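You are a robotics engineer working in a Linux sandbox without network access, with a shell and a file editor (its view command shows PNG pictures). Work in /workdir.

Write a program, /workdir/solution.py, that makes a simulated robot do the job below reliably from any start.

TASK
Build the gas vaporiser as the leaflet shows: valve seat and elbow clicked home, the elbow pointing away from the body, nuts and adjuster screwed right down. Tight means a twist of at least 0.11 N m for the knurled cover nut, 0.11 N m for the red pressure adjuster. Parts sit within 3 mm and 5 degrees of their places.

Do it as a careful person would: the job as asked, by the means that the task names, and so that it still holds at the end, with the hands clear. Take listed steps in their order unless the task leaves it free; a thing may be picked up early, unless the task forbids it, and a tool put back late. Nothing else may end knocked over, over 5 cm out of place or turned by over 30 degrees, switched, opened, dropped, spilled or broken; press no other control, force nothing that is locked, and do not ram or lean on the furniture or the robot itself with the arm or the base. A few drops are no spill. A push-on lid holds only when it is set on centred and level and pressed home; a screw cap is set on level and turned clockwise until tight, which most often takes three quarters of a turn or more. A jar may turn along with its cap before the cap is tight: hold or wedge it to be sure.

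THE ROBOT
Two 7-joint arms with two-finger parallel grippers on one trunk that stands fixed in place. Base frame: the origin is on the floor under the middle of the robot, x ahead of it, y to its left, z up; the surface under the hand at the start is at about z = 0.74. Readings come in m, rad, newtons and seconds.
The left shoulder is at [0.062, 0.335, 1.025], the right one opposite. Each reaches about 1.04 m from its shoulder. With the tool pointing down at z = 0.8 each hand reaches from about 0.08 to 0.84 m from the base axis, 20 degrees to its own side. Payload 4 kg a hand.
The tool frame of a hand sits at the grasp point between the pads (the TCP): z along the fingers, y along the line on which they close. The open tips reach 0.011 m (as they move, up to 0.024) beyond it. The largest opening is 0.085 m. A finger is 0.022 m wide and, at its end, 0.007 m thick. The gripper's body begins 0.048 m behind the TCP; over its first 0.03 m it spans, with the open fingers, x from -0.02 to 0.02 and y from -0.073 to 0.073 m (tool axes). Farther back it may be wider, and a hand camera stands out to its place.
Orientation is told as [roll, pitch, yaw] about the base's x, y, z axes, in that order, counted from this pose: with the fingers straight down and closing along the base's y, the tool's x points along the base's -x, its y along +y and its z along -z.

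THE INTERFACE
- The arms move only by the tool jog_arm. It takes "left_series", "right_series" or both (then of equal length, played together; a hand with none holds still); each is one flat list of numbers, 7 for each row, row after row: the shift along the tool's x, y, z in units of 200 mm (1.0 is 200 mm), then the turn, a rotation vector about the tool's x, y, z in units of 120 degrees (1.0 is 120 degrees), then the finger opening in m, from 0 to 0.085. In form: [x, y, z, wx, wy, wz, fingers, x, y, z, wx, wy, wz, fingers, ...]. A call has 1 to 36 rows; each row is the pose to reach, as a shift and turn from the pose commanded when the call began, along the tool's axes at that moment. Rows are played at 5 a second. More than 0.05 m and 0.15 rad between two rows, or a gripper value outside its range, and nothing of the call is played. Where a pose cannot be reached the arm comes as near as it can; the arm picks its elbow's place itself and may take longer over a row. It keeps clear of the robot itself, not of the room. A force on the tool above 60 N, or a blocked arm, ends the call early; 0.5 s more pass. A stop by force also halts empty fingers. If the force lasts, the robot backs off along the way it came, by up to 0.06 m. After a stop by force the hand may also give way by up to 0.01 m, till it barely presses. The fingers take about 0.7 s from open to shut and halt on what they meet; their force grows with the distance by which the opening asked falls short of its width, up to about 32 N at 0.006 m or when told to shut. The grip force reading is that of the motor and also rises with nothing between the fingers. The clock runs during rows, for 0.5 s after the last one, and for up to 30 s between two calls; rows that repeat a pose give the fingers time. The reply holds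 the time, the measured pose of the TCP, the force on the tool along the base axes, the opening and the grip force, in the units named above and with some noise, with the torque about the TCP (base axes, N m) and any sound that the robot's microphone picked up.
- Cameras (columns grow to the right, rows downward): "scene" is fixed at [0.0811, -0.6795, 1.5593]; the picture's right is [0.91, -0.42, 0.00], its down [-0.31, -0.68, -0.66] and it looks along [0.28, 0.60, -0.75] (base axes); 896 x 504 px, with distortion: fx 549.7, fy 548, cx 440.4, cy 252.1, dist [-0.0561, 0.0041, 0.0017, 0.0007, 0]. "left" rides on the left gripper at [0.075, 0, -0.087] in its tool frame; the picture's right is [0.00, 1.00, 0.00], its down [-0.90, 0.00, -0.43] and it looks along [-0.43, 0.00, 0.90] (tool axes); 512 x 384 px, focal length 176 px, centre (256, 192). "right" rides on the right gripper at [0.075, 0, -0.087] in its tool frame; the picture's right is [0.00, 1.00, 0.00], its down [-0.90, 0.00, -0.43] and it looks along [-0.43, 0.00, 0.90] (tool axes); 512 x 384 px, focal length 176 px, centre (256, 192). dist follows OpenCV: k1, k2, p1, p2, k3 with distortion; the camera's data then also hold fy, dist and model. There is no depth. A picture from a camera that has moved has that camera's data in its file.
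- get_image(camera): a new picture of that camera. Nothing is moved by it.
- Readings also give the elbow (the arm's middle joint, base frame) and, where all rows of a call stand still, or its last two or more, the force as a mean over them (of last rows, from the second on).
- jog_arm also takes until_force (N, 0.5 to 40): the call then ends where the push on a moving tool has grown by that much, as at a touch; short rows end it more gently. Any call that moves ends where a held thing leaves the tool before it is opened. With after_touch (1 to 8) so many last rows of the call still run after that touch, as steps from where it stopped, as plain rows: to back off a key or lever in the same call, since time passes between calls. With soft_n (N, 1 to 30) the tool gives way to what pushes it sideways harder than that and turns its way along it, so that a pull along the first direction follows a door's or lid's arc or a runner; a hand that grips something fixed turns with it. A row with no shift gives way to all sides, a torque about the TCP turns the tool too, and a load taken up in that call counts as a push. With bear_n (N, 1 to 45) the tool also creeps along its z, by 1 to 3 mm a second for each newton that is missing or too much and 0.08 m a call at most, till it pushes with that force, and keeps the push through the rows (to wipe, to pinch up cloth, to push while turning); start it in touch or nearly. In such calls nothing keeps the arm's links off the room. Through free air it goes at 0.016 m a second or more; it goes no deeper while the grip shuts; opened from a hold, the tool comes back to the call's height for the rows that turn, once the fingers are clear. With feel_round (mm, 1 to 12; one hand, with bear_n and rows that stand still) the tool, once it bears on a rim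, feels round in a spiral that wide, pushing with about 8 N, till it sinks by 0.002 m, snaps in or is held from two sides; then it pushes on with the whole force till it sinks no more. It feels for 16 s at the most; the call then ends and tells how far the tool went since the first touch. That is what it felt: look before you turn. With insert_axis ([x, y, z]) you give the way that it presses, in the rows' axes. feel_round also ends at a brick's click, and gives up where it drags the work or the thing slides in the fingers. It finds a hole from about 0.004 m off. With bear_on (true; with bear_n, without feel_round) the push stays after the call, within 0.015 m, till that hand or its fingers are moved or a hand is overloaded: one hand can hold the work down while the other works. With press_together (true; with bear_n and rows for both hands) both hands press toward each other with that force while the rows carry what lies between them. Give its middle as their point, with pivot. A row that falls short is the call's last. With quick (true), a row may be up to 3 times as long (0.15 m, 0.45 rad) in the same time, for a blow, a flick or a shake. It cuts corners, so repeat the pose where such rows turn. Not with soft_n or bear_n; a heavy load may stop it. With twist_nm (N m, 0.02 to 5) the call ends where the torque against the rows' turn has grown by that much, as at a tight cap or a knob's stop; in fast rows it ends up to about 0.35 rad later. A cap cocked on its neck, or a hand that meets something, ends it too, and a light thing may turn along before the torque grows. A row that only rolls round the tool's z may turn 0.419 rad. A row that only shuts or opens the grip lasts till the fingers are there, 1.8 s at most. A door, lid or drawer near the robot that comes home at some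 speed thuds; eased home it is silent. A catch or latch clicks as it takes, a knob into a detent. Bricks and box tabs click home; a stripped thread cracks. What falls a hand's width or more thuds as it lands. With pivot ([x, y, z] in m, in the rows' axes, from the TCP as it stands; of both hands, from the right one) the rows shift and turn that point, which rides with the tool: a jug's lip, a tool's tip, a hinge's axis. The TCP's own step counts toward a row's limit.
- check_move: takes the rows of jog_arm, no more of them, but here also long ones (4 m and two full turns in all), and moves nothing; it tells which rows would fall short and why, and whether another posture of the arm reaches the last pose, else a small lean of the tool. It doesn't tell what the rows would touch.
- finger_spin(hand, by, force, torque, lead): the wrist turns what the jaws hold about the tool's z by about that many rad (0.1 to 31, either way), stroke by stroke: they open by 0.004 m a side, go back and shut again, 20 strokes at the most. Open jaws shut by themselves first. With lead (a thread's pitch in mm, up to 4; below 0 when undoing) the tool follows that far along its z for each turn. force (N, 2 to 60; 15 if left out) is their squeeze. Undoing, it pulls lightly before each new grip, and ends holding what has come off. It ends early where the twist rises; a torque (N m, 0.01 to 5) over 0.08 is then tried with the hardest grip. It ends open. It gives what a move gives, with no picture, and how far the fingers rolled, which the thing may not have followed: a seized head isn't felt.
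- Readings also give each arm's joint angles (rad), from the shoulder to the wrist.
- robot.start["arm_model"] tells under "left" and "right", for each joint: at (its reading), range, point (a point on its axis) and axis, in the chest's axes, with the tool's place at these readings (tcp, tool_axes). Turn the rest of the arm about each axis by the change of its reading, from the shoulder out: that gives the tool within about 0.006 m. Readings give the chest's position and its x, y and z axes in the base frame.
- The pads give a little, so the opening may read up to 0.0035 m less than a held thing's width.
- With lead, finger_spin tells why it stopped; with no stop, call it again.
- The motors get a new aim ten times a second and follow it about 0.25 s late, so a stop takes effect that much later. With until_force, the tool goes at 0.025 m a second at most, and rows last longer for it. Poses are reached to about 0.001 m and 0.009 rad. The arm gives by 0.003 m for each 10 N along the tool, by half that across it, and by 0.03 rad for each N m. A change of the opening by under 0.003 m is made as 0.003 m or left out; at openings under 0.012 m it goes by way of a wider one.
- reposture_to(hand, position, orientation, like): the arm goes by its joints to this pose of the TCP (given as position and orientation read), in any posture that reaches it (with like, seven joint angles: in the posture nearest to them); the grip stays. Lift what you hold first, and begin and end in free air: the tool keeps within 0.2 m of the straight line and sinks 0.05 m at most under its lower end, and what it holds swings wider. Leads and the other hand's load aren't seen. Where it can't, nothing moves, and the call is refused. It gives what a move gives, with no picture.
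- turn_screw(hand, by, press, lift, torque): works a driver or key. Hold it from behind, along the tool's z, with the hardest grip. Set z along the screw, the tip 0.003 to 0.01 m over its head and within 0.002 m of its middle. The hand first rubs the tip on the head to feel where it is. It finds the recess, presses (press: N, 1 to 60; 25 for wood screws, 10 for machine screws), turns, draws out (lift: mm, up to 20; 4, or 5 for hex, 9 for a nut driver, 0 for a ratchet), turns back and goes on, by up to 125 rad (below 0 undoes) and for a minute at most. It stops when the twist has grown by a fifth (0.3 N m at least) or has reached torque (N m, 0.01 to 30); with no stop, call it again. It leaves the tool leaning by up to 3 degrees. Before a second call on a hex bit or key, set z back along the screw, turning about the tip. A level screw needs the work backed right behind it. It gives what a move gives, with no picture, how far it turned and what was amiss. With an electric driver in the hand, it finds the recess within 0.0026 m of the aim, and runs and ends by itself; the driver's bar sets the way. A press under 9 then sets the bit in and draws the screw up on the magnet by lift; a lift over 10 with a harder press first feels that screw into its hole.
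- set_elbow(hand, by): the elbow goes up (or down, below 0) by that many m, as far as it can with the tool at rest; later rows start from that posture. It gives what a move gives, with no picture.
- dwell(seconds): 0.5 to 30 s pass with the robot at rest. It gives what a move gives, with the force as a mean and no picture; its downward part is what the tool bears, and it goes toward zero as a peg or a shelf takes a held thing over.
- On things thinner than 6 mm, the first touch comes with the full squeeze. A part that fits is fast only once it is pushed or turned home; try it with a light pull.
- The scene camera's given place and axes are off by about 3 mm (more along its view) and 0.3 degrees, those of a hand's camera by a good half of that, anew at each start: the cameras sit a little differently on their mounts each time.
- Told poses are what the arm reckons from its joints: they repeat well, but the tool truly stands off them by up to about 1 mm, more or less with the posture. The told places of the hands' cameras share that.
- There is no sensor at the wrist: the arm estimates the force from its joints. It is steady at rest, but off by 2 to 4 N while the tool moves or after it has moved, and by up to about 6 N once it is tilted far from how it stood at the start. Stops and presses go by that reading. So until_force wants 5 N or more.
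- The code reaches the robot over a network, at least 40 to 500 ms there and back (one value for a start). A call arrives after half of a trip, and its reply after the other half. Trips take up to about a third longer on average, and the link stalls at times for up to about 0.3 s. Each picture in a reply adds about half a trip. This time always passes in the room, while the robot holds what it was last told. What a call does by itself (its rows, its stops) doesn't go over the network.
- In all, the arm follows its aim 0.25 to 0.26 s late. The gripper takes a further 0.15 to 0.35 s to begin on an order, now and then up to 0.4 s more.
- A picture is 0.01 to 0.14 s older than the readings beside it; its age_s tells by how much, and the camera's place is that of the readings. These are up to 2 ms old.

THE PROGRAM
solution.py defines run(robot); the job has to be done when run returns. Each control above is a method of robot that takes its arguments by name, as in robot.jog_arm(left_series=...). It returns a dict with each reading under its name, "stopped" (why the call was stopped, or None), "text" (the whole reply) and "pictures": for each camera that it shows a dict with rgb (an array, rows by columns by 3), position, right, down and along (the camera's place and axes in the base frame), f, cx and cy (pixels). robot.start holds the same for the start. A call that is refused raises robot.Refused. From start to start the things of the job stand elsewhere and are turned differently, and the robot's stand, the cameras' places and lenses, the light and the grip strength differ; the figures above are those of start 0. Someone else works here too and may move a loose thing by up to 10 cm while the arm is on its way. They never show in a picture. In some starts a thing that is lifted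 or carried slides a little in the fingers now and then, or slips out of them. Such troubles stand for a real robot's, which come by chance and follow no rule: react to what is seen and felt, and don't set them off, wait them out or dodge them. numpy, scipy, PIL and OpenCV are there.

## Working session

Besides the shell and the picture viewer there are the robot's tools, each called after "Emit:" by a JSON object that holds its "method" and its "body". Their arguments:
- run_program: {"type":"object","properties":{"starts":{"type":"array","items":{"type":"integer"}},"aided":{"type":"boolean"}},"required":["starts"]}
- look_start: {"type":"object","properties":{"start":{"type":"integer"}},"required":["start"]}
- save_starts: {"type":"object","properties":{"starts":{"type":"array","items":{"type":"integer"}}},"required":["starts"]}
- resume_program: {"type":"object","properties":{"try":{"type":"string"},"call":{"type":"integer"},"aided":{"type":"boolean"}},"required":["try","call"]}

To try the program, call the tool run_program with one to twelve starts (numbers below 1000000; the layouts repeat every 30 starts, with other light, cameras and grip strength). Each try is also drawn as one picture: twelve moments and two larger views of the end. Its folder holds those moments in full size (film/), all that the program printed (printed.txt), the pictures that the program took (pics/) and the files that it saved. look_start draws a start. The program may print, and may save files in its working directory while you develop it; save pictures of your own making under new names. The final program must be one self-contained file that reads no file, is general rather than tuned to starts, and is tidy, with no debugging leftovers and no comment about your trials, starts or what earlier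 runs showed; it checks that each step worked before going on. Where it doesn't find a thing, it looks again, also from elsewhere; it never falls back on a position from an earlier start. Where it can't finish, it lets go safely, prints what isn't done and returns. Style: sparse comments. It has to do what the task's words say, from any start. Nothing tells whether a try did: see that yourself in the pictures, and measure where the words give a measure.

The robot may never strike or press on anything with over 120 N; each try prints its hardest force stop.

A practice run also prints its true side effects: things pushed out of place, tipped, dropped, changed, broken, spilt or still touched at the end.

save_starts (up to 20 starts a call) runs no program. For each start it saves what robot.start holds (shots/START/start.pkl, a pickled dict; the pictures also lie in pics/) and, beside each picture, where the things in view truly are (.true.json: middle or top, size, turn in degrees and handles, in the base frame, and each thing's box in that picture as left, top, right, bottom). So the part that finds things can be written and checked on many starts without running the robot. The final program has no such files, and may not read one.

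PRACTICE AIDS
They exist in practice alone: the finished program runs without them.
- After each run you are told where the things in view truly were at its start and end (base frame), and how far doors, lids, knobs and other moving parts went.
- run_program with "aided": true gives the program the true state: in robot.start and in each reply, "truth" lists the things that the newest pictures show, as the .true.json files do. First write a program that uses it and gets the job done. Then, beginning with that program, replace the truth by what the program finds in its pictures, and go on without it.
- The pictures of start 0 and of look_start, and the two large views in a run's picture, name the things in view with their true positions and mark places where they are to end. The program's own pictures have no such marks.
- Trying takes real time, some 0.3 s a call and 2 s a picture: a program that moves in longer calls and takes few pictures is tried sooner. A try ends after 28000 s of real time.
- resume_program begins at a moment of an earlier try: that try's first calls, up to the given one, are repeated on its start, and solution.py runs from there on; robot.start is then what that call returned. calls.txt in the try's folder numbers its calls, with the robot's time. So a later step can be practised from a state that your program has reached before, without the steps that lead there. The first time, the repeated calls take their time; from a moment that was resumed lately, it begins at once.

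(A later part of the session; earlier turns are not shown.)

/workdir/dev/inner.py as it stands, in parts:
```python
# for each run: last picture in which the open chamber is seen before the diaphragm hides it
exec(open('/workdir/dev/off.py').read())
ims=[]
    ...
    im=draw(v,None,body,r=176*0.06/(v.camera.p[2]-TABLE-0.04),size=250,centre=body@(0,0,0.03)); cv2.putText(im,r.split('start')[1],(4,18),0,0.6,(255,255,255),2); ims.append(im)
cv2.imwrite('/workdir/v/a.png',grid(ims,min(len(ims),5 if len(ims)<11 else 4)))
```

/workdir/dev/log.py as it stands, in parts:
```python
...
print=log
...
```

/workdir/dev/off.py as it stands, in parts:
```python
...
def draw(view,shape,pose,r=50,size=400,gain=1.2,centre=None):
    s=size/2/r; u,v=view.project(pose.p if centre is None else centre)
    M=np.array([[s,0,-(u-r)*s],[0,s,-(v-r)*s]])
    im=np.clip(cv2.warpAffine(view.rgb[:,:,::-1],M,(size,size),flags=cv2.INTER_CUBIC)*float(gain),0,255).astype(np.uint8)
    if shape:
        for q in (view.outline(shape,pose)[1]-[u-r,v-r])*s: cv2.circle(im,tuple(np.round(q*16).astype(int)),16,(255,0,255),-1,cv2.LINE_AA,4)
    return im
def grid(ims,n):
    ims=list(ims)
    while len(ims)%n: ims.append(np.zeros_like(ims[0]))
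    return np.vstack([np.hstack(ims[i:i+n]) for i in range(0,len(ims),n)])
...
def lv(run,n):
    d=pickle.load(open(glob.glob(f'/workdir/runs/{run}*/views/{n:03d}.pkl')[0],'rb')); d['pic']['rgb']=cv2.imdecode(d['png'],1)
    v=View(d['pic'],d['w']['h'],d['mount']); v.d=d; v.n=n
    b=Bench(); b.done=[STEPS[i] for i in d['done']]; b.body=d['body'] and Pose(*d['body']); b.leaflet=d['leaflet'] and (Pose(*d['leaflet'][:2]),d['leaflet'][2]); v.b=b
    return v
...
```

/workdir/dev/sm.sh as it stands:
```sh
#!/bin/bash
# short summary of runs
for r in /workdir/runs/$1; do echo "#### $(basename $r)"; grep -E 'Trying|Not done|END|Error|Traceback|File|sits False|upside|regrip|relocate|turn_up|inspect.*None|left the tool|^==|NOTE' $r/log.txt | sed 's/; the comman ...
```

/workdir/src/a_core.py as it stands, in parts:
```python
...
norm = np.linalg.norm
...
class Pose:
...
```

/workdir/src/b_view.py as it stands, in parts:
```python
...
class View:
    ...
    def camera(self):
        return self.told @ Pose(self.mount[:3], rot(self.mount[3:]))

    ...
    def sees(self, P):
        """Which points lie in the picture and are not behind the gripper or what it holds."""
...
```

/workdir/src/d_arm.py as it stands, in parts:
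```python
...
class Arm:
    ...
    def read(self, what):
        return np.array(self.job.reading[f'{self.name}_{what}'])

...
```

Emit:
{"method": "run_program", "body": {"starts": [104,44,112,113,114,115,116,117,118,119,120,121], "aided": true}}

```text
start 104: the program ran to its end; ended at 1632 s after 499 calls; force stops 0; side effects: none; picture: runs/032_start104/film.png
truly, at the start (base frame, m): vaporiser body middle [0.455, 0.05, 0.768], turned -96.0 degrees; bronze filter thimble middle [0.705, 0.185, 0.751], turned -25.0 degrees; valve rocker middle [0.282, 0.172, 0.745], turned -105.0 degrees; orange bossed diaphragm middle [0.478, 0.258, 0.749], turned 169.0 degrees; blue main spring middle [0.345, 0.077, 0.755], turned -86.0 degrees; nylon spring seat middle [0.319, 0.335, 0.747], turned 135.0 degrees; black tower cover middle [0.488, -0.265, 0.764], turned -92.0 degrees; brass valve seat middle [0.567, 0.074, 0.748], turned 99.0 degrees; knurled cover nut middle [0.284, -0.007, 0.746], turned -163.0 degrees; knurled cover nut middle [0.327, -0.207, 0.746], turned 137.0 degrees; knurled cover nut middle [0.293, -0.326, 0.746], turned -105.0 degrees; knurled cover nut middle [0.37, -0.371, 0.746], turned 59.0 degrees; red pressure adjuster middle [0.552, -0.092, 0.751], turned 79.0 degrees; green outlet elbow middle [0.478, -0.418, 0.751], turned -11.0 degrees; vaporiser leaflet middle [0.754, -0.068, 0.873], turned -96.0 degrees
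truly, at the end (base frame, m): vaporiser body middle [0.454, 0.049, 0.768], turned -98.0 degrees; orange bossed diaphragm middle [0.444, 0.055, 0.787], turned 147.0 degrees; blue main spring middle [0.443, 0.055, 0.797], turned -79.0 degrees; nylon spring seat middle [0.443, 0.055, 0.813], turned 97.0 degrees; black tower cover middle [0.444, 0.055, 0.806], turned -98.0 degrees; knurled cover nut middle [0.483, 0.003, 0.796], turned 165.0 degrees; knurled cover nut middle [0.404, 0.107, 0.796], turned 150.0 degrees; knurled cover nut middle [0.496, 0.094, 0.796], turned -121.0 degrees; knurled cover nut middle [0.392, 0.015, 0.797], turned 102.0 degrees; red pressure adjuster middle [0.444, 0.055, 0.832], turned 104.0 degrees; green outlet elbow middle [0.431, -0.038, 0.78], turned -97.0 degrees; length of timber middle [0.79, 0.47, 0.759], turned -86.0 degrees

start 44: the program ran to its end; ended at 1633 s after 500 calls; force stops 0; side effects: none; picture: runs/032_start44/film.png
truly, at the start (base frame, m): vaporiser body middle [0.455, 0.05, 0.768], turned -96.0 degrees; bronze filter thimble middle [0.705, 0.185, 0.751], turned -25.0 degrees; valve rocker middle [0.282, 0.172, 0.745], turned -105.0 degrees; orange bossed diaphragm middle [0.478, 0.258, 0.749], turned 169.0 degrees; blue main spring middle [0.345, 0.077, 0.755], turned -86.0 degrees; nylon spring seat middle [0.319, 0.335, 0.747], turned 135.0 degrees; black tower cover middle [0.488, -0.265, 0.764], turned -92.0 degrees; brass valve seat middle [0.567, 0.074, 0.748], turned 99.0 degrees; knurled cover nut middle [0.284, -0.007, 0.746], turned -163.0 degrees; knurled cover nut middle [0.327, -0.207, 0.746], turned 137.0 degrees; knurled cover nut middle [0.293, -0.326,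 0.746], turned -105.0 degrees; knurled cover nut middle [0.37, -0.371, 0.746], turned 59.0 degrees; red pressure adjuster middle [0.552, -0.092, 0.751], turned 79.0 degrees; green outlet elbow middle [0.478, -0.418, 0.751], turned -11.0 degrees; vaporiser leaflet middle [0.754, -0.068, 0.873], turned -96.0 degrees
truly, at the end (base frame, m): vaporiser body middle [0.456, 0.05, 0.768], turned -97.0 degrees; orange bossed diaphragm middle [0.446, 0.055, 0.787], turned 126.0 degrees; blue main spring middle [0.446, 0.056, 0.797], turned -79.0 degrees; nylon spring seat middle [0.445, 0.055, 0.813], turned 97.0 degrees; black tower cover middle [0.446, 0.055, 0.806], turned -97.0 degrees; knurled cover nut middle [0.485, 0.004, 0.796], turned 163.0 degrees; knurled cover nut middle [0.405, 0.106, 0.796], turned 153.0 degrees; knurled cover nut middle [0.496, 0.095, 0.796], turned -139.0 degrees; knurled cover nut middle [0.394, 0.015, 0.797], turned 103.0 degrees; red pressure adjuster middle [0.446, 0.055, 0.832], turned 107.0 degrees; green outlet elbow middle [0.434, -0.038, 0.78], turned -97.0 degrees; length of timber middle [0.79, 0.47, 0.759], turned -86.0 degrees

start 112: the program ran to its end; ended at 1576 s after 451 calls; force stops 0; side effects: none; picture: runs/032_start112/film.png
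truly, at the start (base frame, m): vaporiser body middle [0.46, 0.105, 0.768], turned -85.0 degrees; bronze filter thimble middle [0.571, 0.343, 0.751], turned -5.0 degrees; valve rocker middle [0.482, 0.361, 0.745], turned 63.0 degrees; orange bossed diaphragm middle [0.286, 0.111, 0.749], turned 27.0 degrees; blue main spring middle [0.28, 0.378, 0.755], turned 47.0 degrees; nylon spring seat middle [0.418, 0.373, 0.747], turned 163.0 degrees; black tower cover middle [0.5, -0.11, 0.764], turned 95.0 degrees; brass valve seat middle [0.587, 0.18, 0.748], turned -109.0 degrees; knurled cover nut middle [0.394, -0.057, 0.746], turned -93.0 degrees; knurled cover nut middle [0.342, -0.042, 0.746], turned 116.0 degrees; knurled cover nut middle [0.335, -0.163, 0.746], turned 94.0 degrees; knurled cover nut middle [0.285, -0.311, 0.746], turned -6.0 degrees; red pressure adjuster middle [0.617, 0.022, 0.751], turned -124.0 degrees; green outlet elbow middle [0.633, -0.201, 0.751], turned -180.0 degrees; vaporiser leaflet middle [0.76, 0.132, 0.873], turned -92.0 degrees
truly, at the end (base frame, m): vaporiser body middle [0.458, 0.106, 0.768], turned -87.0 degrees; nylon spring seat middle [0.446, 0.109, 0.813], turned 121.0 degrees; black tower cover middle [0.447, 0.11, 0.806], turned 93.0 degrees; knurled cover nut middle [0.495, 0.066, 0.796], turned -92.0 degrees; knurled cover nut middle [0.399, 0.153, 0.796], turned 129.0 degrees; knurled cover nut middle [0.491, 0.158, 0.796], turned 126.0 degrees; knurled cover nut middle [0.403, 0.061, 0.796], turned 8.0 degrees; red pressure adjuster middle [0.447, 0.11, 0.832], turned -118.0 degrees; green outlet elbow middle [0.451, 0.016, 0.78], turned -88.0 degrees; length of timber middle [0.79, 0.57, 0.759], turned -86.0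 degrees

start 113: the program ran to its end; ended at 1582 s after 437 calls; force stops 0; side effects: none; picture: runs/032_start113/film.png
truly, at the start (base frame, m): vaporiser body middle [0.51, 0.042, 0.768], turned -89.0 degrees; bronze filter thimble middle [0.374, 0.141, 0.751], turned -116.0 degrees; valve rocker middle [0.494, 0.224, 0.745], turned -45.0 degrees; orange bossed diaphragm middle [0.591, 0.489, 0.749], turned 19.0 degrees; blue main spring middle [0.472, 0.291, 0.755], turned 59.0 degrees; nylon spring seat middle [0.373, 0.366, 0.747], turned -173.0 degrees; black tower cover middle [0.583, -0.146, 0.764], turned 5.0 degrees; brass valve seat middle [0.601, 0.209, 0.748], turned -63.0 degrees; knurled cover nut middle [0.479, -0.122, 0.746], turned 151.0 degrees; knurled cover nut middle [0.405, -0.064, 0.746], turned 122.0 degrees; knurled cover nut middle [0.441, -0.201, 0.746], turned 108.0 degrees; knurled cover nut middle [0.405, -0.309, 0.746], turned 101.0 degrees; red pressure adjuster middle [0.645, 0.012, 0.751], turned 9.0 degrees; green outlet elbow middle [0.485, -0.273, 0.751], turned -5.0 degrees; vaporiser leaflet middle [0.801, 0.001, 0.873], turned -95.0 degrees; length of timber middle [0.84, 0.52, 0.759], turned -86.0 degrees
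truly, at the end (base frame, m): vaporiser body middle [0.511, 0.043, 0.768], turned -90.0 degrees; orange bossed diaphragm middle [0.5, 0.047, 0.787], turned -11.0 degrees; blue main spring middle [0.501, 0.047, 0.797], turned 29.0 degrees; nylon spring seat middle [0.501, 0.047, 0.813], turned 141.0 degrees; black tower cover middle [0.5, 0.047, 0.806], turned -90.0 degrees; knurled cover nut middle [0.454, 0.093, 0.796], turned 157.0 degrees; knurled cover nut middle [0.546, 0.001, 0.796], turned 92.0 degrees; knurled cover nut middle [0.546, 0.093, 0.796], turned 124.0 degrees; knurled cover nut middle [0.454, 0.001, 0.796], turned 111.0 degrees; red pressure adjuster middle [0.5, 0.047, 0.832], turned 26.0 degrees; green outlet elbow middle [0.5, -0.047, 0.78], turned -89.0 degrees; length of timber middle [0.84, 0.52, 0.759], turned -86.0 degrees

start 114: the program ran to its end; ended at 1654 s after 443 calls; force stops 0; side effects: none; picture: runs/032_start114/film.png
truly, at the start (base frame, m): vaporiser body middle [0.563, -0.113, 0.768], turned -89.0 degrees; bronze filter thimble middle [0.737, 0.15, 0.751], turned 56.0 degrees; valve rocker middle [0.703, 0.247, 0.745], turned 176.0 degrees; orange bossed diaphragm middle [0.418, -0.053, 0.749], turned -90.0 degrees; blue main spring middle [0.471, 0.121, 0.755], turned 102.0 degrees; nylon spring seat middle [0.388, 0.183, 0.747], turned 21.0 degrees; black tower cover middle [0.619, -0.321, 0.764], turned -94.0 degrees; brass valve seat middle [0.662, 0.02, 0.748], turned 18.0 degrees; knurled cover nut middle [0.382, -0.18, 0.746], turned 79.0 degrees; knurled cover nut middle [0.35, -0.246, 0.746], turned -20.0 degrees; knurled cover nut middle [0.354, -0.337, 0.746], turned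 5.0 degrees; knurled cover nut middle [0.496, -0.444, 0.746], turned 88.0 degrees; red pressure adjuster middle [0.655, -0.17, 0.751], turned 64.0 degrees; green outlet elbow middle [0.501, -0.356, 0.756], turned -93.0 degrees; vaporiser leaflet middle [0.831, -0.157, 0.873], turned -98.0 degrees
truly, at the end (base frame, m): vaporiser body middle [0.565, -0.118, 0.768], turned -93.0 degrees; orange bossed diaphragm middle [0.554, -0.113, 0.787], turned -153.0 degrees; blue main spring middle [0.554, -0.113, 0.797], turned 27.0 degrees; nylon spring seat middle [0.554, -0.113, 0.813], turned 4.0 degrees; black tower cover middle [0.554, -0.113, 0.806], turned -93.0 degrees; knurled cover nut middle [0.597, -0.161, 0.796], turned 48.0 degrees; knurled cover nut middle [0.51, -0.065, 0.796], turned -19.0 degrees; knurled cover nut middle [0.602, -0.069, 0.796], turned 7.0 degrees; knurled cover nut middle [0.505, -0.157, 0.796], turned 111.0 degrees; red pressure adjuster middle [0.554, -0.113, 0.832], turned 79.0 degrees; green outlet elbow middle [0.549, -0.206, 0.78], turned -93.0 degrees

start 115: the program ran to its end; ended at 2301 s after 784 calls; force stops 0; side effects: none; picture: runs/032_start115/film.png
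truly, at the start (base frame, m): vaporiser body middle [0.542, 0.052, 0.768], turned -92.0 degrees; bronze filter thimble middle [0.659, 0.247, 0.751], turned 52.0 degrees; valve rocker middle [0.347, 0.376, 0.745], turned -157.0 degrees; orange bossed diaphragm middle [0.361, 0.212, 0.749], turned -42.0 degrees; blue main spring middle [0.606, 0.285, 0.755], turned -47.0 degrees; nylon spring seat middle [0.425, 0.436, 0.747], turned 26.0 degrees; black tower cover middle [0.538, -0.204, 0.764], turned 93.0 degrees; brass valve seat middle [0.549, 0.181, 0.748], turned 110.0 degrees; knurled cover nut middle [0.341, -0.011, 0.746], turned 122.0 degrees; knurled cover nut middle [0.327, -0.097, 0.746], turned -175.0 degrees; knurled cover nut middle [0.499, -0.109, 0.746], turned -165.0 degrees; knurled cover nut middle [0.42, -0.273, 0.746], turned 58.0 degrees; red pressure adjuster middle [0.635, 0.021, 0.751], turned 62.0 degrees; green outlet elbow middle [0.617, -0.305, 0.751], turned 174.0 degrees; vaporiser leaflet middle [0.801, 0.058, 0.873], turned -89.0 degrees
truly, at the end (base frame, m): vaporiser body middle [0.542, 0.052, 0.768], turned -92.0 degrees; bronze filter thimble middle [0.558, 0.042, 0.761], turned 53.0 degrees; valve rocker middle [0.399, 0.26, 0.747], turned -151.0 degrees; orange bossed diaphragm middle [0.361, 0.212, 0.749], turned -42.0 degrees; blue main spring middle [0.606, 0.285, 0.755], turned -47.0 degrees; nylon spring seat middle [0.425, 0.436, 0.747], turned 26.0 degrees; brass valve seat middle [0.532, 0.083, 0.759], turned 120.0 degrees; knurled cover nut middle [0.341, -0.011, 0.746], turned 122.0 degrees; knurled cover nut middle [0.327, -0.097, 0.746], turned -175.0 degrees; knurled cover nut middle [0.42, -0.273, 0.746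], turned 58.0 degrees; red pressure adjuster middle [0.635, 0.021, 0.751], turned 62.0 degrees; green outlet elbow middle [0.617, -0.305, 0.751], turned 174.0 degrees; length of timber middle [0.84, 0.52, 0.759], turned -86.0 degrees

start 116: the program ran to its end; ended at 1581 s after 437 calls; force stops 0; side effects: none; picture: runs/032_start116/film.png
truly, at the start (base frame, m): vaporiser body middle [0.471, 0.03, 0.768], turned -81.0 degrees; bronze filter thimble middle [0.588, 0.479, 0.751], turned -38.0 degrees; valve rocker middle [0.366, 0.417, 0.745], turned 112.0 degrees; orange bossed diaphragm middle [0.465, 0.235, 0.749], turned -92.0 degrees; blue main spring middle [0.329, 0.216, 0.755], turned -109.0 degrees; nylon spring seat middle [0.373, 0.33, 0.747], turned -161.0 degrees; black tower cover middle [0.544, -0.249, 0.764], turned -6.0 degrees; brass valve seat middle [0.561, 0.288, 0.748], turned 178.0 degrees; knurled cover nut middle [0.341, -0.017, 0.746], turned -81.0 degrees; knurled cover nut middle [0.422, -0.148, 0.746], turned 56.0 degrees; knurled cover nut middle [0.342, -0.182, 0.746], turned -33.0 degrees; knurled cover nut middle [0.287, -0.165, 0.746], turned 141.0 degrees; red pressure adjuster middle [0.608, -0.002, 0.751], turned 60.0 degrees; green outlet elbow middle [0.431, -0.319, 0.751], turned -150.0 degrees; vaporiser leaflet middle [0.812, 0.074, 0.873], turned -91.0 degrees
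truly, at the end (base frame, m): vaporiser body middle [0.472, 0.031, 0.768], turned -84.0 degrees; orange bossed diaphragm middle [0.461, 0.034, 0.787], turned -115.0 degrees; blue main spring middle [0.461, 0.034, 0.797], turned -118.0 degrees; nylon spring seat middle [0.461, 0.034, 0.813], turned 160.0 degrees; black tower cover middle [0.461, 0.033, 0.806], turned 6.0 degrees; knurled cover nut middle [0.511, -0.007, 0.796], turned -106.0 degrees; knurled cover nut middle [0.41, 0.074, 0.796], turned 62.0 degrees; knurled cover nut middle [0.501, 0.084, 0.796], turned -34.0 degrees; knurled cover nut middle [0.42, -0.017, 0.796], turned 129.0 degrees; red pressure adjuster middle [0.461, 0.033, 0.832], turned 84.0 degrees; green outlet elbow middle [0.471, -0.059, 0.78], turned -85.0 degrees; length of timber middle [0.84, 0.52, 0.759], turned -86.0 degrees

start 117: the program ran to its end; ended at 1600 s after 427 calls; force stops 0; side effects: none; picture: runs/032_start117/film.png
truly, at the start (base frame, m): vaporiser body middle [0.552, -0.018, 0.768], turned -101.0 degrees; bronze filter thimble middle [0.624, 0.228, 0.751], turned -158.0 degrees; valve rocker middle [0.675, 0.332, 0.745], turned 26.0 degrees; orange bossed diaphragm middle [0.458, 0.178, 0.749], turned 96.0 degrees; blue main spring middle [0.382, 0.005, 0.755], turned -68.0 degrees; nylon spring seat middle [0.525, 0.293, 0.747], turned -65.0 degrees; black tower cover middle [0.646, -0.291, 0.764], turned 92.0 degrees; brass valve seat middle [0.556, 0.121, 0.748], turned 26.0 degrees; knurled cover nut middle [0.565, -0.198, 0.746], turned -49.0 degrees; knurled cover nut middle [0.523, -0.232, 0.746], turned 83.0 degrees; knurled cover nut middle [0.415, -0.225, 0.746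], turned -141.0 degrees; knurled cover nut middle [0.481, -0.484, 0.746], turned -40.0 degrees; red pressure adjuster middle [0.671, -0.137, 0.751], turned 28.0 degrees; green outlet elbow middle [0.533, -0.336, 0.756], turned -54.0 degrees
truly, at the end (base frame, m): vaporiser body middle [0.553, -0.02, 0.768], turned -103.0 degrees; orange bossed diaphragm middle [0.542, -0.014, 0.787], turned 114.0 degrees; blue main spring middle [0.542, -0.014, 0.797], turned -71.0 degrees; nylon spring seat middle [0.542, -0.014, 0.813], turned -92.0 degrees; black tower cover middle [0.543, -0.014, 0.806], turned 77.0 degrees; knurled cover nut middle [0.577, -0.068, 0.796], turned -51.0 degrees; knurled cover nut middle [0.508, 0.042, 0.796], turned 100.0 degrees; knurled cover nut middle [0.597, 0.022, 0.796], turned -145.0 degrees; knurled cover nut middle [0.488, -0.048, 0.796], turned 5.0 degrees; red pressure adjuster middle [0.543, -0.014, 0.832], turned 47.0 degrees; green outlet elbow middle [0.522, -0.105, 0.78], turned -103.0 degrees

start 118: the program ran to its end; ended at 1701 s after 434 calls; force stops 0; side effects: none; picture: runs/032_start118/film.png
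truly, at the start (base frame, m): vaporiser body middle [0.533, 0.037, 0.768], turned -96.0 degrees; bronze filter thimble middle [0.549, 0.314, 0.751], turned -153.0 degrees; valve rocker middle [0.488, 0.25, 0.745], turned 172.0 degrees; orange bossed diaphragm middle [0.345, 0.146, 0.749], turned -150.0 degrees; blue main spring middle [0.579, 0.384, 0.755], turned -34.0 degrees; nylon spring seat middle [0.497, 0.202, 0.747], turned -5.0 degrees; black tower cover middle [0.581, -0.181, 0.764], turned 174.0 degrees; brass valve seat middle [0.539, 0.204, 0.748], turned -13.0 degrees; knurled cover nut middle [0.412, -0.12, 0.746], turned -25.0 degrees; knurled cover nut middle [0.357, -0.129, 0.746], turned -81.0 degrees; knurled cover nut middle [0.447, -0.209, 0.746], turned 105.0 degrees; knurled cover nut middle [0.339, -0.305, 0.746], turned 5.0 degrees; red pressure adjuster middle [0.642, -0.011, 0.751], turned -87.0 degrees; green outlet elbow middle [0.427, -0.378, 0.751], turned -129.0 degrees; vaporiser leaflet middle [0.79, 0.0, 0.873], turned -86.0 degrees
truly, at the end (base frame, m): vaporiser body middle [0.534, 0.038, 0.768], turned -102.0 degrees; orange bossed diaphragm middle [0.524, 0.045, 0.787], turned -162.0 degrees; blue main spring middle [0.525, 0.045, 0.797], turned -75.0 degrees; nylon spring seat middle [0.525, 0.045, 0.813], turned -32.0 degrees; black tower cover middle [0.524, 0.045, 0.806], turned 168.0 degrees; knurled cover nut middle [0.559, -0.01, 0.797], turned -35.0 degrees; knurled cover nut middle [0.489, 0.1, 0.796], turned -79.0 degrees; knurled cover nut middle [0.579, 0.08, 0.796], turned 103.0 degrees; knurled cover nut middle [0.469, 0.01, 0.797], turned 23.0 degrees; red pressure adjuster middle [0.524, 0.045,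 0.832], turned -67.0 degrees; green outlet elbow middle [0.504, -0.046, 0.78], turned -102.0 degrees; length of timber middle [0.84, 0.52, 0.759], turned -86.0 degrees

start 119: the program ran to its end; ended at 1633 s after 427 calls; force stops 0; side effects: none; picture: runs/032_start119/film.png
truly, at the start (base frame, m): vaporiser body middle [0.461, 0.038, 0.768], turned -88.0 degrees; bronze filter thimble middle [0.544, 0.415, 0.751], turned -154.0 degrees; valve rocker middle [0.462, 0.212, 0.745], turned -167.0 degrees; orange bossed diaphragm middle [0.297, 0.136, 0.749], turned -157.0 degrees; blue main spring middle [0.389, 0.357, 0.755], turned 83.0 degrees; nylon spring seat middle [0.32, 0.252, 0.747], turned 143.0 degrees; black tower cover middle [0.288, -0.112, 0.764], turned -84.0 degrees; brass valve seat middle [0.556, 0.21, 0.748], turned -15.0 degrees; knurled cover nut middle [0.354, 0.026, 0.746], turned -81.0 degrees; knurled cover nut middle [0.436, -0.199, 0.746], turned 112.0 degrees; knurled cover nut middle [0.318, -0.241, 0.746], turned 42.0 degrees; knurled cover nut middle [0.38, -0.335, 0.746], turned -60.0 degrees; red pressure adjuster middle [0.481, -0.144, 0.751], turned -41.0 degrees; green outlet elbow middle [0.541, -0.333, 0.751], turned -109.0 degrees; vaporiser leaflet middle [0.738, 0.068, 0.873], turned -90.0 degrees
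truly, at the end (base frame, m): vaporiser body middle [0.462, 0.038, 0.768], turned -91.0 degrees; orange bossed diaphragm middle [0.451, 0.042, 0.787], turned -158.0 degrees; blue main spring middle [0.451, 0.042, 0.797], turned 37.0 degrees; nylon spring seat middle [0.451, 0.042, 0.813], turned 111.0 degrees; black tower cover middle [0.451, 0.042, 0.806], turned -91.0 degrees; knurled cover nut middle [0.496, -0.005, 0.797], turned -157.0 degrees; knurled cover nut middle [0.406, 0.089, 0.796], turned 126.0 degrees; knurled cover nut middle [0.498, 0.087, 0.796], turned 49.0 degrees; knurled cover nut middle [0.404, -0.003, 0.797], turned -36.0 degrees; red pressure adjuster middle [0.451, 0.042, 0.832], turned -9.0 degrees; green outlet elbow middle [0.449, -0.052, 0.78], turned -91.0 degrees; length of timber middle [0.79, 0.52, 0.759], turned -86.0 degrees

start 120: the program ran to its end; ended at 1682 s after 510 calls; force stops 0; side effects: none; picture: runs/032_start120/film.png
truly, at the start (base frame, m): vaporiser body middle [0.485, -0.033, 0.768], turned 178.0 degrees; bronze filter thimble middle [0.462, 0.238, 0.751], turned -157.0 degrees; valve rocker middle [0.517, 0.137, 0.745], turned 85.0 degrees; orange bossed diaphragm middle [0.327, 0.125, 0.749], turned -73.0 degrees; blue main spring middle [0.506, 0.263, 0.755], turned 131.0 degrees; nylon spring seat middle [0.34, 0.285, 0.747], turned -82.0 degrees; black tower cover middle [0.514, -0.27, 0.764], turned -84.0 degrees; brass valve seat middle [0.544, 0.191, 0.748], turned -170.0 degrees; knurled cover nut middle [0.258, -0.066, 0.746], turned 60.0 degrees; knurled cover nut middle [0.292, -0.252, 0.746], turned 112.0 degrees; knurled cover nut middle [0.377, -0.206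, 0.746], turned -146.0 degrees; knurled cover nut middle [0.362, -0.435, 0.746], turned 117.0 degrees; red pressure adjuster middle [0.492, -0.163, 0.751], turned -43.0 degrees; green outlet elbow middle [0.5, -0.421, 0.751], turned -121.0 degrees; vaporiser leaflet middle [0.703, -0.13, 0.873], turned -89.0 degrees
truly, at the end (base frame, m): vaporiser body middle [0.485, -0.037, 0.768], turned 176.0 degrees; orange bossed diaphragm middle [0.49, -0.025, 0.787], turned -77.0 degrees; blue main spring middle [0.49, -0.026, 0.797], turned 97.0 degrees; nylon spring seat middle [0.49, -0.025, 0.813], turned -116.0 degrees; black tower cover middle [0.49, -0.026, 0.806], turned -94.0 degrees; knurled cover nut middle [0.539, 0.017, 0.796], turned 26.0 degrees; knurled cover nut middle [0.532, -0.075, 0.796], turned 112.0 degrees; knurled cover nut middle [0.44, -0.068, 0.796], turned -152.0 degrees; knurled cover nut middle [0.447, 0.024, 0.796], turned 146.0 degrees; red pressure adjuster middle [0.49, -0.026, 0.832], turned -13.0 degrees; green outlet elbow middle [0.396, -0.019, 0.78], turned 176.0 degrees; length of timber middle [0.79, 0.42, 0.759], turned -86.0 degrees; vaporiser leaflet middle [0.703, -0.13, 0.873], turned -89.0 degrees

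start 121: the program ran to its end; ended at 1507 s after 425 calls; force stops 0; side effects: none; picture: runs/032_start121/film.png
truly, at the start (base frame, m): vaporiser body middle [0.448, -0.004, 0.768], turned -90.0 degrees; bronze filter thimble middle [0.272, -0.048, 0.751], turned 56.0 degrees; valve rocker middle [0.406, 0.218, 0.745], turned -125.0 degrees; orange bossed diaphragm middle [0.509, 0.211, 0.749], turned 81.0 degrees; blue main spring middle [0.41, 0.134, 0.755], turned -27.0 degrees; nylon spring seat middle [0.412, 0.324, 0.747], turned -174.0 degrees; black tower cover middle [0.484, -0.209, 0.764], turned -84.0 degrees; brass valve seat middle [0.584, 0.057, 0.748], turned 25.0 degrees; knurled cover nut middle [0.304, -0.182, 0.746], turned -67.0 degrees; knurled cover nut middle [0.388, -0.143, 0.746], turned -122.0 degrees; knurled cover nut middle [0.305, -0.245, 0.746], turned -7.0 degrees; knurled cover nut middle [0.402, -0.343, 0.746], turned 136.0 degrees; red pressure adjuster middle [0.573, -0.035, 0.751], turned 34.0 degrees; green outlet elbow middle [0.529, -0.372, 0.751], turned -166.0 degrees; vaporiser leaflet middle [0.727, 0.05, 0.873], turned -92.0 degrees
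truly, at the end (base frame, m): vaporiser body middle [0.45, -0.007, 0.768], turned -91.0 degrees; orange bossed diaphragm middle [0.438, -0.003, 0.787], turned 65.0 degrees; blue main spring middle [0.439, -0.004, 0.797], turned -44.0 degrees; nylon spring seat middle [0.439, -0.004, 0.813], turned 139.0 degrees; black tower cover middle [0.439, -0.003, 0.806], turned -91.0 degrees; knurled cover nut middle [0.393, 0.044, 0.796], turned -37.0 degrees; knurled cover nut middle [0.483, -0.05, 0.796], turned -147.0 degrees; knurled cover nut middle [0.485, 0.042, 0.796], turned -148.0 degrees; knurled cover nut middle [0.391, -0.048, 0.797], turned 162.0 degrees; red pressure adjuster middle [0.439, -0.003, 0.832], turned 51.0 degrees; green outlet elbow middle [0.436, -0.097, 0.78], turned -91.0 degrees; length of timber middle [0.79, 0.47, 0.759], turned -86.0 degrees
```

```bash
cd /workdir; bash dev/sm.sh '032*' | cut -c1-260; grep -n "rocker" runs/032_start115/log.txt | head -3; awk '/== .* rocker/{f=1} f' runs/032_start115/log.txt | grep -v "^    \(hand\|body\)" | cut -c1-190 | head -70
```

```text
#### 032_start104
== 216.4 spring
  inspect left None v35 for spring lying [0.327 0.077] s0.44 v20 err(-17.8 0.4) tilt0
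== 770.0 nut
  relocate
  upside_down False
== 1055.0 nut
  upside_down False
== 1461.2 elbow
  turn_up
      1478.6 jog_arm   stopped in row 1 (right hand): the held thing left the tool
Trying again: the elbow slipped out of the fingers
== 1479.8 elbow
  turn_up
  turn_up
...
  NOTE mis 0.2 0.83
END 1631.6 done 13 real 1715
#### 032_start112
== 236.0 spring
  relocate
== 1053.1 nut
  relocate
  upside_down False
== 1492.9 elbow
  turn_up
  NOTE mis -0.6 0.73
END 1575.6 done 13 real 1740
#### 032_start113
== 563.5 nut
      577.8 jog_arm   stopped in row 1 (right hand): the held thing left the tool
  NOTE fell_in False
Trying again: the nut slipped out of the fingers
== 579.0 nut
  upside_down False
== 820.5 nut
  upside_down False
== 1062.9 nut
  upside_down False
== 1465.8 elbow
  turn_up
  NOTE mis 1.3 0.79
END 1582.2 done 13 real 1691
#### 032_start114
== 274.1 spring
Trying again: the spring has slid in the fingers
== 302.6 spring
Trying again: the spring has slid in the fingers
== 1606.2 elbow
  NOTE mis 0.1 0.69
END 1654.0 done 13 real 1875
#### 032_start115
== 161.6 rocker
      182.7 jog_arm   stopped in row 5 (left hand): the held thing left the tool
  NOTE fell_in False
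Trying again: the rocker slipped out of the fingers
== 183.9 rocker
  NOTE stray rocker v28 None truth(-198.2 -139.5 7.0) tilt3
  NOTE stray rocker v58 None truth(-199.0 -138.9 7.0) tilt3
Trying again: the rocker was not found
== 411.2 rocker
  NOTE stray rocker v89 None truth(-199.2 -138.8 7.0) tilt3
Trying again: the rocker was not found
== 620.7 rocker
  NOTE stray rocker v121 None truth(-198.9 -138.7 7.0) tilt3
Trying again: the rocker was not found
...
Not done: rocker, diaphragm, spring, spring seat, cover, nut, nut, nut, nut, adjuster, elbow (the rocker was not found)
END 2301.1 done 2 real 2616
#### 032_start116
== 1481.2 elbow
  turn_up
  NOTE mis -2.1 0.77
  regrip
  NOTE mis -1.1 0.79
END 1581.2 done 13 real 1784
#### 032_start117
== 849.3 nut
      864.4 jog_arm   stopped in row 5 (right hand): the held thing left the tool
  NOTE fell_in False
Trying again: the nut slipped out of the fingers
== 865.6 nut
  upside_down False
== 1107.0 nut
  upside_down False
== 1529.9 elbow
  NOTE mis 0.0 0.82
END 1599.5 done 13 real 1850
#### 032_start118
== 1573.5 elbow
  turn_up
  relocate
  turn_up
  NOTE mis 0.4 0.76
END 1700.5 done 13 real 1824
#### 032_start119
== 1515.1 elbow
  turn_up
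  relocate
      1532.1 jog_arm   stopped in row 3 (right hand): the held thing left the tool
Trying again: the elbow slipped out of the fingers
== 1535.1 elbow
  turn_up
  NOTE mis 0.7 0.67
END 1633.1 done 13 real 1760
#### 032_start120
== 124.1 valve seat
Trying again: the fingers missed the valve seat
== 150.6 valve seat
  inspect left None v21 for valve seat upright [0.544 0.191] s0.76 v20 err(-4.0 97.9) tilt0
  NOTE stray valve seat v22 s0.77 at(-55.2 -117.0 7.6) tilt10 truth(-55.4 -115.7 8.0) tilt0
  NOTE stray valve seat v25 s0.83 at(-54.2 -117.9 8.0) tilt9 truth(-54.4 -116.2 8.0) tilt0
  NOTE retrieve
  upside_down False
== 910.5 nut
  relocate
  upside_down False
== 1158.7 nut
  upside_down False
== 1555.0 elbow
...
  NOTE mis 0.1 0.84
END 1681.7 done 13 real 1934
#### 032_start121
== 116.8 valve seat
Trying again: the fingers missed the valve seat
== 130.7 valve seat
  inspect left None v21 for valve seat upright [0.584 0.058] s0.77 v20 err(-6.9 -94.6) tilt0
  NOTE stray valve seat v22 None truth(-150.7 155.5 8.0) tilt0
  upside_down False
== 1428.6 elbow
  turn_up
  NOTE mis 0.2 0.74
END 1506.6 done 13 real 1707
#### 032_start44
== 88.4 filter
  relocate
== 223.2 diaphragm
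      235.6 jog_arm   stopped in row 5 (left hand): the held thing left the tool
  NOTE fell_in False
Trying again: the diaphragm slipped out of the fingers
== 236.8 diaphragm
  NOTE stray diaphragm v35 s0.88 at(-87.3 -12.6 33.8) tilt32 truth(-87.4 -13.7 34.0) tilt33
  NOTE retrieve
Trying again: the diaphragm has slid in the fingers
      285.5 jog_arm   stopped in row 1 (left hand): the held thing left the tool
Trying again: the diaphragm slipped out of the fingers
== 867.7 nut
  relocate
...
  NOTE mis 0.4 0.81
END 1632.7 done 13 real 1742
1:survey 20.7 (array([0.53 , 0.059]), -92) (array([0.708, 0.06 ]), np.float64(0.22)) ['elbow 0.67', 'nut 0.80', 'nut 0.81', 'cover 0.89', 'nut 0.85', 'nut 0.82', 'juster 0.70', 'e seat 0.36', 'phragm 0.89', 'e seat 0.71', 'filter 0.68', 'spring 0.62', 'rocker 0.66', 'g seat 0.83']
23:== 161.6 rocker
24:  inspect left rocker upright [0.347 0.376] s0.60 v25 err(0.5 0.5) tilt0
== 161.6 rocker
  inspect left rocker upright [0.347 0.376] s0.60 v25 err(0.5 0.5) tilt0
      182.7 jog_arm   stopped in row 5 (left hand): the held thing left the tool; the commanded pose is now the measured one | 
  NOTE fell_in False
Trying again: the rocker slipped out of the fingers
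== 183.9 rocker
  NOTE stray rocker v28 None truth(-198.2 -139.5 7.0) tilt3
  NOTE stray rocker v58 None truth(-199.0 -138.9 7.0) tilt3
Trying again: the rocker was not found
== 411.2 rocker
  NOTE stray rocker v89 None truth(-199.2 -138.8 7.0) tilt3
Trying again: the rocker was not found
== 620.7 rocker
  NOTE stray rocker v121 None truth(-198.9 -138.7 7.0) tilt3
Trying again: the rocker was not found
== 852.6 rocker
  NOTE stray rocker v154 None truth(-199.0 -138.9 7.0) tilt3
Trying again: the rocker was not found
== 1090.9 rocker
  NOTE stray rocker v187 None truth(-198.8 -139.0 7.0) tilt3
Trying again: the rocker was not found
== 1338.0 rocker
  NOTE stray rocker v220 None truth(-199.0 -138.7 7.0) tilt3
Trying again: the rocker was not found
== 1578.0 rocker
  NOTE stray rocker v255 None truth(-198.9 -138.9 7.0) tilt3
Trying again: the rocker was not found
== 1816.6 rocker
  NOTE stray rocker v289 None truth(-198.8 -138.8 7.0) tilt3
Trying again: the rocker was not found
== 2044.9 rocker
  NOTE stray rocker v324 None truth(-198.7 -138.8 7.0) tilt3
Trying again: the rocker was not found
Not done: rocker, diaphragm, spring, spring seat, cover, nut, nut, nut, nut, adjuster, elbow (the rocker was not found)
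END 2301.1 done 2 real 2616
```

```bash
cd /workdir && sed -n 1,152p src/c_parts.py | grep -n -i "rocker" ; sed -n 1,212p src/e_bench.py
```

```text
72:def rocker_shape(eye):
112:ROCKER = Kind('rocker', rocker_shape, BRASS, 28, 11, 12, 2.5, period=360)
126:KINDS = [FILTER, SEAT, ROCKER, DIAPHRAGM, SPRING, NYLON, COVER, NUT, ADJUSTER, ELBOW]
145:         Step(ROCKER, (-4.7, 0), 35, 27.7, shift=-13.5),


# ---------------------------------------------------------------- what is on the bench

class Thing:
    """A loose part as one picture showed it."""

    def __init__(self, kind, posture, spot, offset, score, view):
        self.kind, self.posture, self.score, self.view = kind, posture, score, view
        self.p, self.pose = spot.p, spot @ offset
        self.quality = score / norm(spot.p - view.camera.p)
        self.original = self

    def carried(self, carry):
        """The same part as it would lie after a move."""
        other = copy.copy(self)
        other.p, other.pose = carry @ self.p, carry @ self.pose
        return other

    def flip(self):
        self.posture, self.pose = 'upside down', self.pose @ self.kind.flip

    @property
    def middle(self):
        return self.pose @ (0, 0, self.kind.height / 2)

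    @property
    def handles(self):
        """The rods by which the part can be held however it lies: their middle, axis and length."""
        kind, pose = self.kind, self.pose
        if kind is ROCKER:
            return [(pose @ (x, 0, 0.005), pose.R[:, 0], 0.022) for x in (-0.016, 0.022)]
        foot = kind.tips if kind.rim else 0.0
        return [(pose @ (0, 0, (foot + kind.height) / 2), pose.R[:, 2], kind.height - foot)]

    @property
    def cylinders(self):
        kind = self.kind
        if self.posture == 'astray':
            return [(*self.p[:2], kind.radius, self.middle[2] - TABLE + kind.height / 2)]
        if kind is COVER:
            return [(*self.p[:2], kind.radius, 0.015), (*self.p[:2], 0.04, 0.025), (*self.p[:2], 0.023, kind.height)]
        if kind is ROCKER:
            return [(*(self.pose @ (x, 0, 0))[:2], 0.013, kind.height) for x in (-0.017, 0, 0.017)]
        if kind is ELBOW:
            return [(*(self.pose @ (x, 0, z))[:2], 0.017, kind.height) for x, z in ((0, 0.016), (0.022, 0.021))]
        if self.posture == 'lying':
            return [(*self.p[:2], np.hypot(kind.radius, kind.height / 2), kind.width)]
        return [(*self.p[:2], kind.radius, kind.height)]


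def shows_pad(view, rocker):
    pad, bar = view.sample(view.project(rocker @ np.array([(-0.0206, 0, 0.01), (-0.01, 0, 0.01)]))).sum(1)
    return pad < 0.7 * bar


def shows_bore(view, elbow):
    hole, rim = (view.sample(view.project(elbow @ (ring(0, 0, 31, r, gap=1)[0] * MM)))[:, 1] for r in (4, 11))
    return np.median(hole) < 0.72 * np.median(rim)


def shows_bare_spring(view, seat):
    patches = Patches(view)
    return (patches.share(patches.has('blue'), seat @ (ring(0, 0, 6, 10.8)[0] * MM)) or 0) > 0.25


def shows_spring_seat(view, cover):
    hole, tower = (view.sample(view.project(cover @ (ring(0, 0, 47, r, gap=1)[0] * MM)))[:, 1] for r in (3, 14))
    return np.percentile(hole, 75) > 1.8 * np.median(tower)


def match(view, patch, kind, posture, offset):
    """Fits one posture of a part to a patch's outline; returns a Thing or None."""
    shape = posed(kind.shape, offset)
    period = 360 if posture == 'lying' else kind.period
    centre = middle(patch)
    start = at_height(view.cast(centre, TABLE + min(kind.height, kind.width) / 2), TABLE)

    def outline(pose):
        return hull(view.project(pose @ shape(pose.inv() @ view.camera.p)[0]))

    guesses = []
    for yaw in rad(np.arange(0, period, 10)) if period else [0.0]:
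        pose = Pose(start, rz(yaw))
        pose = pose.shifted(view.cast(centre) - view.cast(middle(outline(pose))))
        guesses.append((overlap(outline(pose), patch), yaw, pose))
    guesses.sort(key=lambda guess: -guess[0])
    distinct = guesses[:1]
    for guess in guesses:
        if guess[0] > 0.8 * guesses[0][0] and all(abs(wrap(guess[1] - other[1])) > rad(35) for other in distinct):
            distinct.append(guess)
    best = None
    for cover, _, guess in distinct[:6]:
        if cover < 0.45:
            continue
        turns = rad(np.arange(-15, 16, 3)) if period else (0.0,)
        for radius in (0.001, 0.003 + 0.12 * kind.radius):
            pose, _ = search(view, shape, guess, radius, turns)
            pose, score = fit([view], shape, pose, [3e-3, 3e-3, 0, 0, 0, 0.1 * bool(period)], (2, 1.5, 1.5))
            score *= overlap(outline(pose), patch) * (1 if kind is not ROCKER or shows_pad(view, pose) else 0.3)
            if best is None or score > best.score:
                best = Thing(kind, posture, pose, offset, score, view)
    return best


def match_round(view, pixels, shape, rim, period):
    """Finds a large round thing, which may be partly out of view, by its rim (height, radius) and then its turn."""
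    edge = join([ring(0, 0, *rim, gap=4)])
    centre = view.cast(np.mean(pixels, axis=1)[::-1], TABLE + rim[0] * MM)
    pose, _ = search(view, lambda eye: edge, Pose(at_height(centre, TABLE)), 0.035)
    pose, _ = search(view, shape, pose, 0.002, rad(np.arange(0, period or 1, 2.5)))
    pose, score = fit([view], shape, pose, [3e-3, 3e-3, 0, 0, 0, 0.05 * bool(period)])
    return pose, score * view.sees(pose @ shape(pose.inv() @ view.camera.p)[0]).mean()


def distance(points, cylinders):
    """From each point to each cylinder (x, y, radius, height) that stands on the table; below 0 inside."""
    c = np.array(cylinders)
    aside = norm(points[..., None, :2] - c[:, :2], axis=-1) - c[:, 2]
    above = points[..., None, 2] - TABLE - c[:, 3]
    return np.hypot(np.maximum(aside, 0), np.maximum(above, 0)) + np.minimum(np.maximum(aside, above), 0)


class Bench:
    """What is known of the table: the body, the loose parts and the leaflet."""

    def __init__(self):
        self.body, self.leaflet = None, None
        self.done, self.things, self.dropped, self.pictures = [], [], set(), []
        self.missed = []  # where a part seemed to be, but a closer look or the fingers found none

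    @property
    def stage(self):
        kinds = [step.kind for step in self.done]
        return 'covered' if COVER in kinds else 'open' if DIAPHRAGM in kinds else 'empty'

    @property
    def shape(self):
        return body_shape(self.stage, [step.at for step in self.done if step.kind is NUT])

    @property
    def wanted(self):
        return list(dict.fromkeys(step.kind for step in STEPS if step not in self.done))

    def behind_leaflet(self, P, eye):
        """Which points stand behind the leaflet or are hidden by it."""
        if self.leaflet is None:
            return np.zeros(P.shape[:-1], bool)
        P, eye = self.leaflet[0].inv() @ P, self.leaflet[0].inv() @ eye
        depth, ahead = P[..., 0] - LEAFLET_LEAN * P[..., 2], max(LEAFLET_LEAN * eye[2] - eye[0], 0)
        crossing = eye[1] + (P[..., 1] - eye[1]) * ahead / np.maximum(ahead + depth, 1e-6)
        return (depth > 0) & (np.minimum(np.abs(P[..., 1]), np.abs(crossing)) < self.leaflet[1])

    def before_leaflet(self, patches):
        return patches.odd & ~self.behind_leaflet(patches.spot, patches.view.camera.p)

    def body_mask(self, view):
        mask = np.zeros(view.rgb.shape[:2], np.uint8)
        for x, y, r, h in self.body_cylinders():
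            P = np.vstack([ring(x, y, TABLE + z, r + 0.0015, gap=r / 4)[0] for z in (0, h)])
            if ((view.camera.inv() @ P)[:, 2] > 0.03).all():
                cv2.fillConvexPoly(mask, np.int32(hull(view.project(P))), 1)
        return mask > 0

    def identify(self, patches, pixels, area, whole):
        view, (rows, columns) = patches.view, pixels
        patch = hull(np.c_[columns, rows])
        found = []
        for kind in self.wanted:
            footprint = np.pi * kind.radius * (kind.radius if kind.period != 360 else kind.width / 2)
            if not 0.4 < area / footprint < 4.5 or patches.has(kind.colours)[pixels].mean() < 0.3:
                continue
            if kind.rim:
                pose, score = match_round(view, pixels, kind.shape, kind.rim, kind.period)
                if score > 0.45:
                    found.append((score, Thing(kind, 'upright', pose, Pose((0, 0, 0)), score, view)))
                continue
            for posture, offset in kind.postures if whole else ():
                thing = match(view, patch, kind, posture, offset)
                if thing and thing.score > 0.2:
                    usual = posture == 'upright' or kind is ELBOW or kind in self.dropped
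                    found.append((thing.score * (1 if usual else 0.7), thing))
        return max(found, key=lambda pair: pair[0])[1] if found else None

    def notice(self, patches):
        """Brings the list of loose parts up to date with a picture."""
        around = np.array([(x, y, 0.003) for x in (-0.004, 0, 0.004) for y in (-0.004, 0, 0.004)])
        self.things = [thing for thing in self.things if patches.share(~patches.bare, thing.p + around) != 0]
        loose = self.before_leaflet(patches) & ~self.body_mask(patches.view)
        unexplained = np.zeros_like(loose)
        for pixels, area, whole in patches.split(loose):
            new = self.identify(patches, pixels, area, whole)
            unexplained[pixels] = new is None or new.score < 0.35
            self.add(new)
        # A part may have run together with glare or with its neighbour.
        for mask in [patches.sharp] + [patches.has(colours) for colours in {kind.colours for kind in self.wanted}]:
            for pixels, area, whole in patches.split(ndimage.binary_closing(mask) & unexplained):
                new = self.identify(patches, pixels, area, whole)
                if new and new.score > 0.35:
                    self.add(new)
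                    unexplained[pixels] = False

    def forget(self, thing):
        self.things = [other for other in self.things if other is not thing]

    def add(self, new):
        if new is None or not (0.2 < new.p[0] < 0.85 and abs(new.p[1]) < 0.65):
            return
        doubtful = new.score < 0.42 and any(norm(new.p - p) < 0.03 for p in self.missed)
        same = [old for old in self.things if norm(old.p - new.p) < 0.016]
        if not doubtful and not any(norm(old.p - new.p) < 0.006 and old.quality > 1.2 * new.quality for old in same):
            self.things = [old for old in self.things if old not in same] + [new]
```

```bash
cd /workdir && cat > /tmp/a.py <<'E'
exec(open('/workdir/dev/off.py').read())
ims=[]
p=np.array([0.399,0.26,0.745])
for n in range(25,60):
    v=lv('032_start115',n)
    q=p if n>25 else np.array([0.347,0.376,0.745])
    if v.sees(q[None])[0] and norm(v.camera.p-q)<0.26:
        im=draw(v,None,Pose(q,np.eye(3)),r=50,size=360); cv2.putText(im,f'{n} {norm(v.camera.p-q):.2f}',(5,20),0,0.6,(0,255,255),2); ims.append(im)
print(len(ims))
cv2.imwrite('/workdir/v/a.png',grid(ims[:10],5))
d=lv('032_start115',28).d
print([t for t in d['truth'] if 'rocker' in t['name']] if 'truth' in d else d.keys())
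E
python /tmp/a.py | cut -c1-900
```

```text
6
[{'name': 'valve rocker', 'centre': [0.399, 0.26, 0.747], 'size': [0.055, 0.026, 0.011], 'yaw': -151.0, 'tilt': 3, 'foot_top_z': [0.74, 0.754]}]
```

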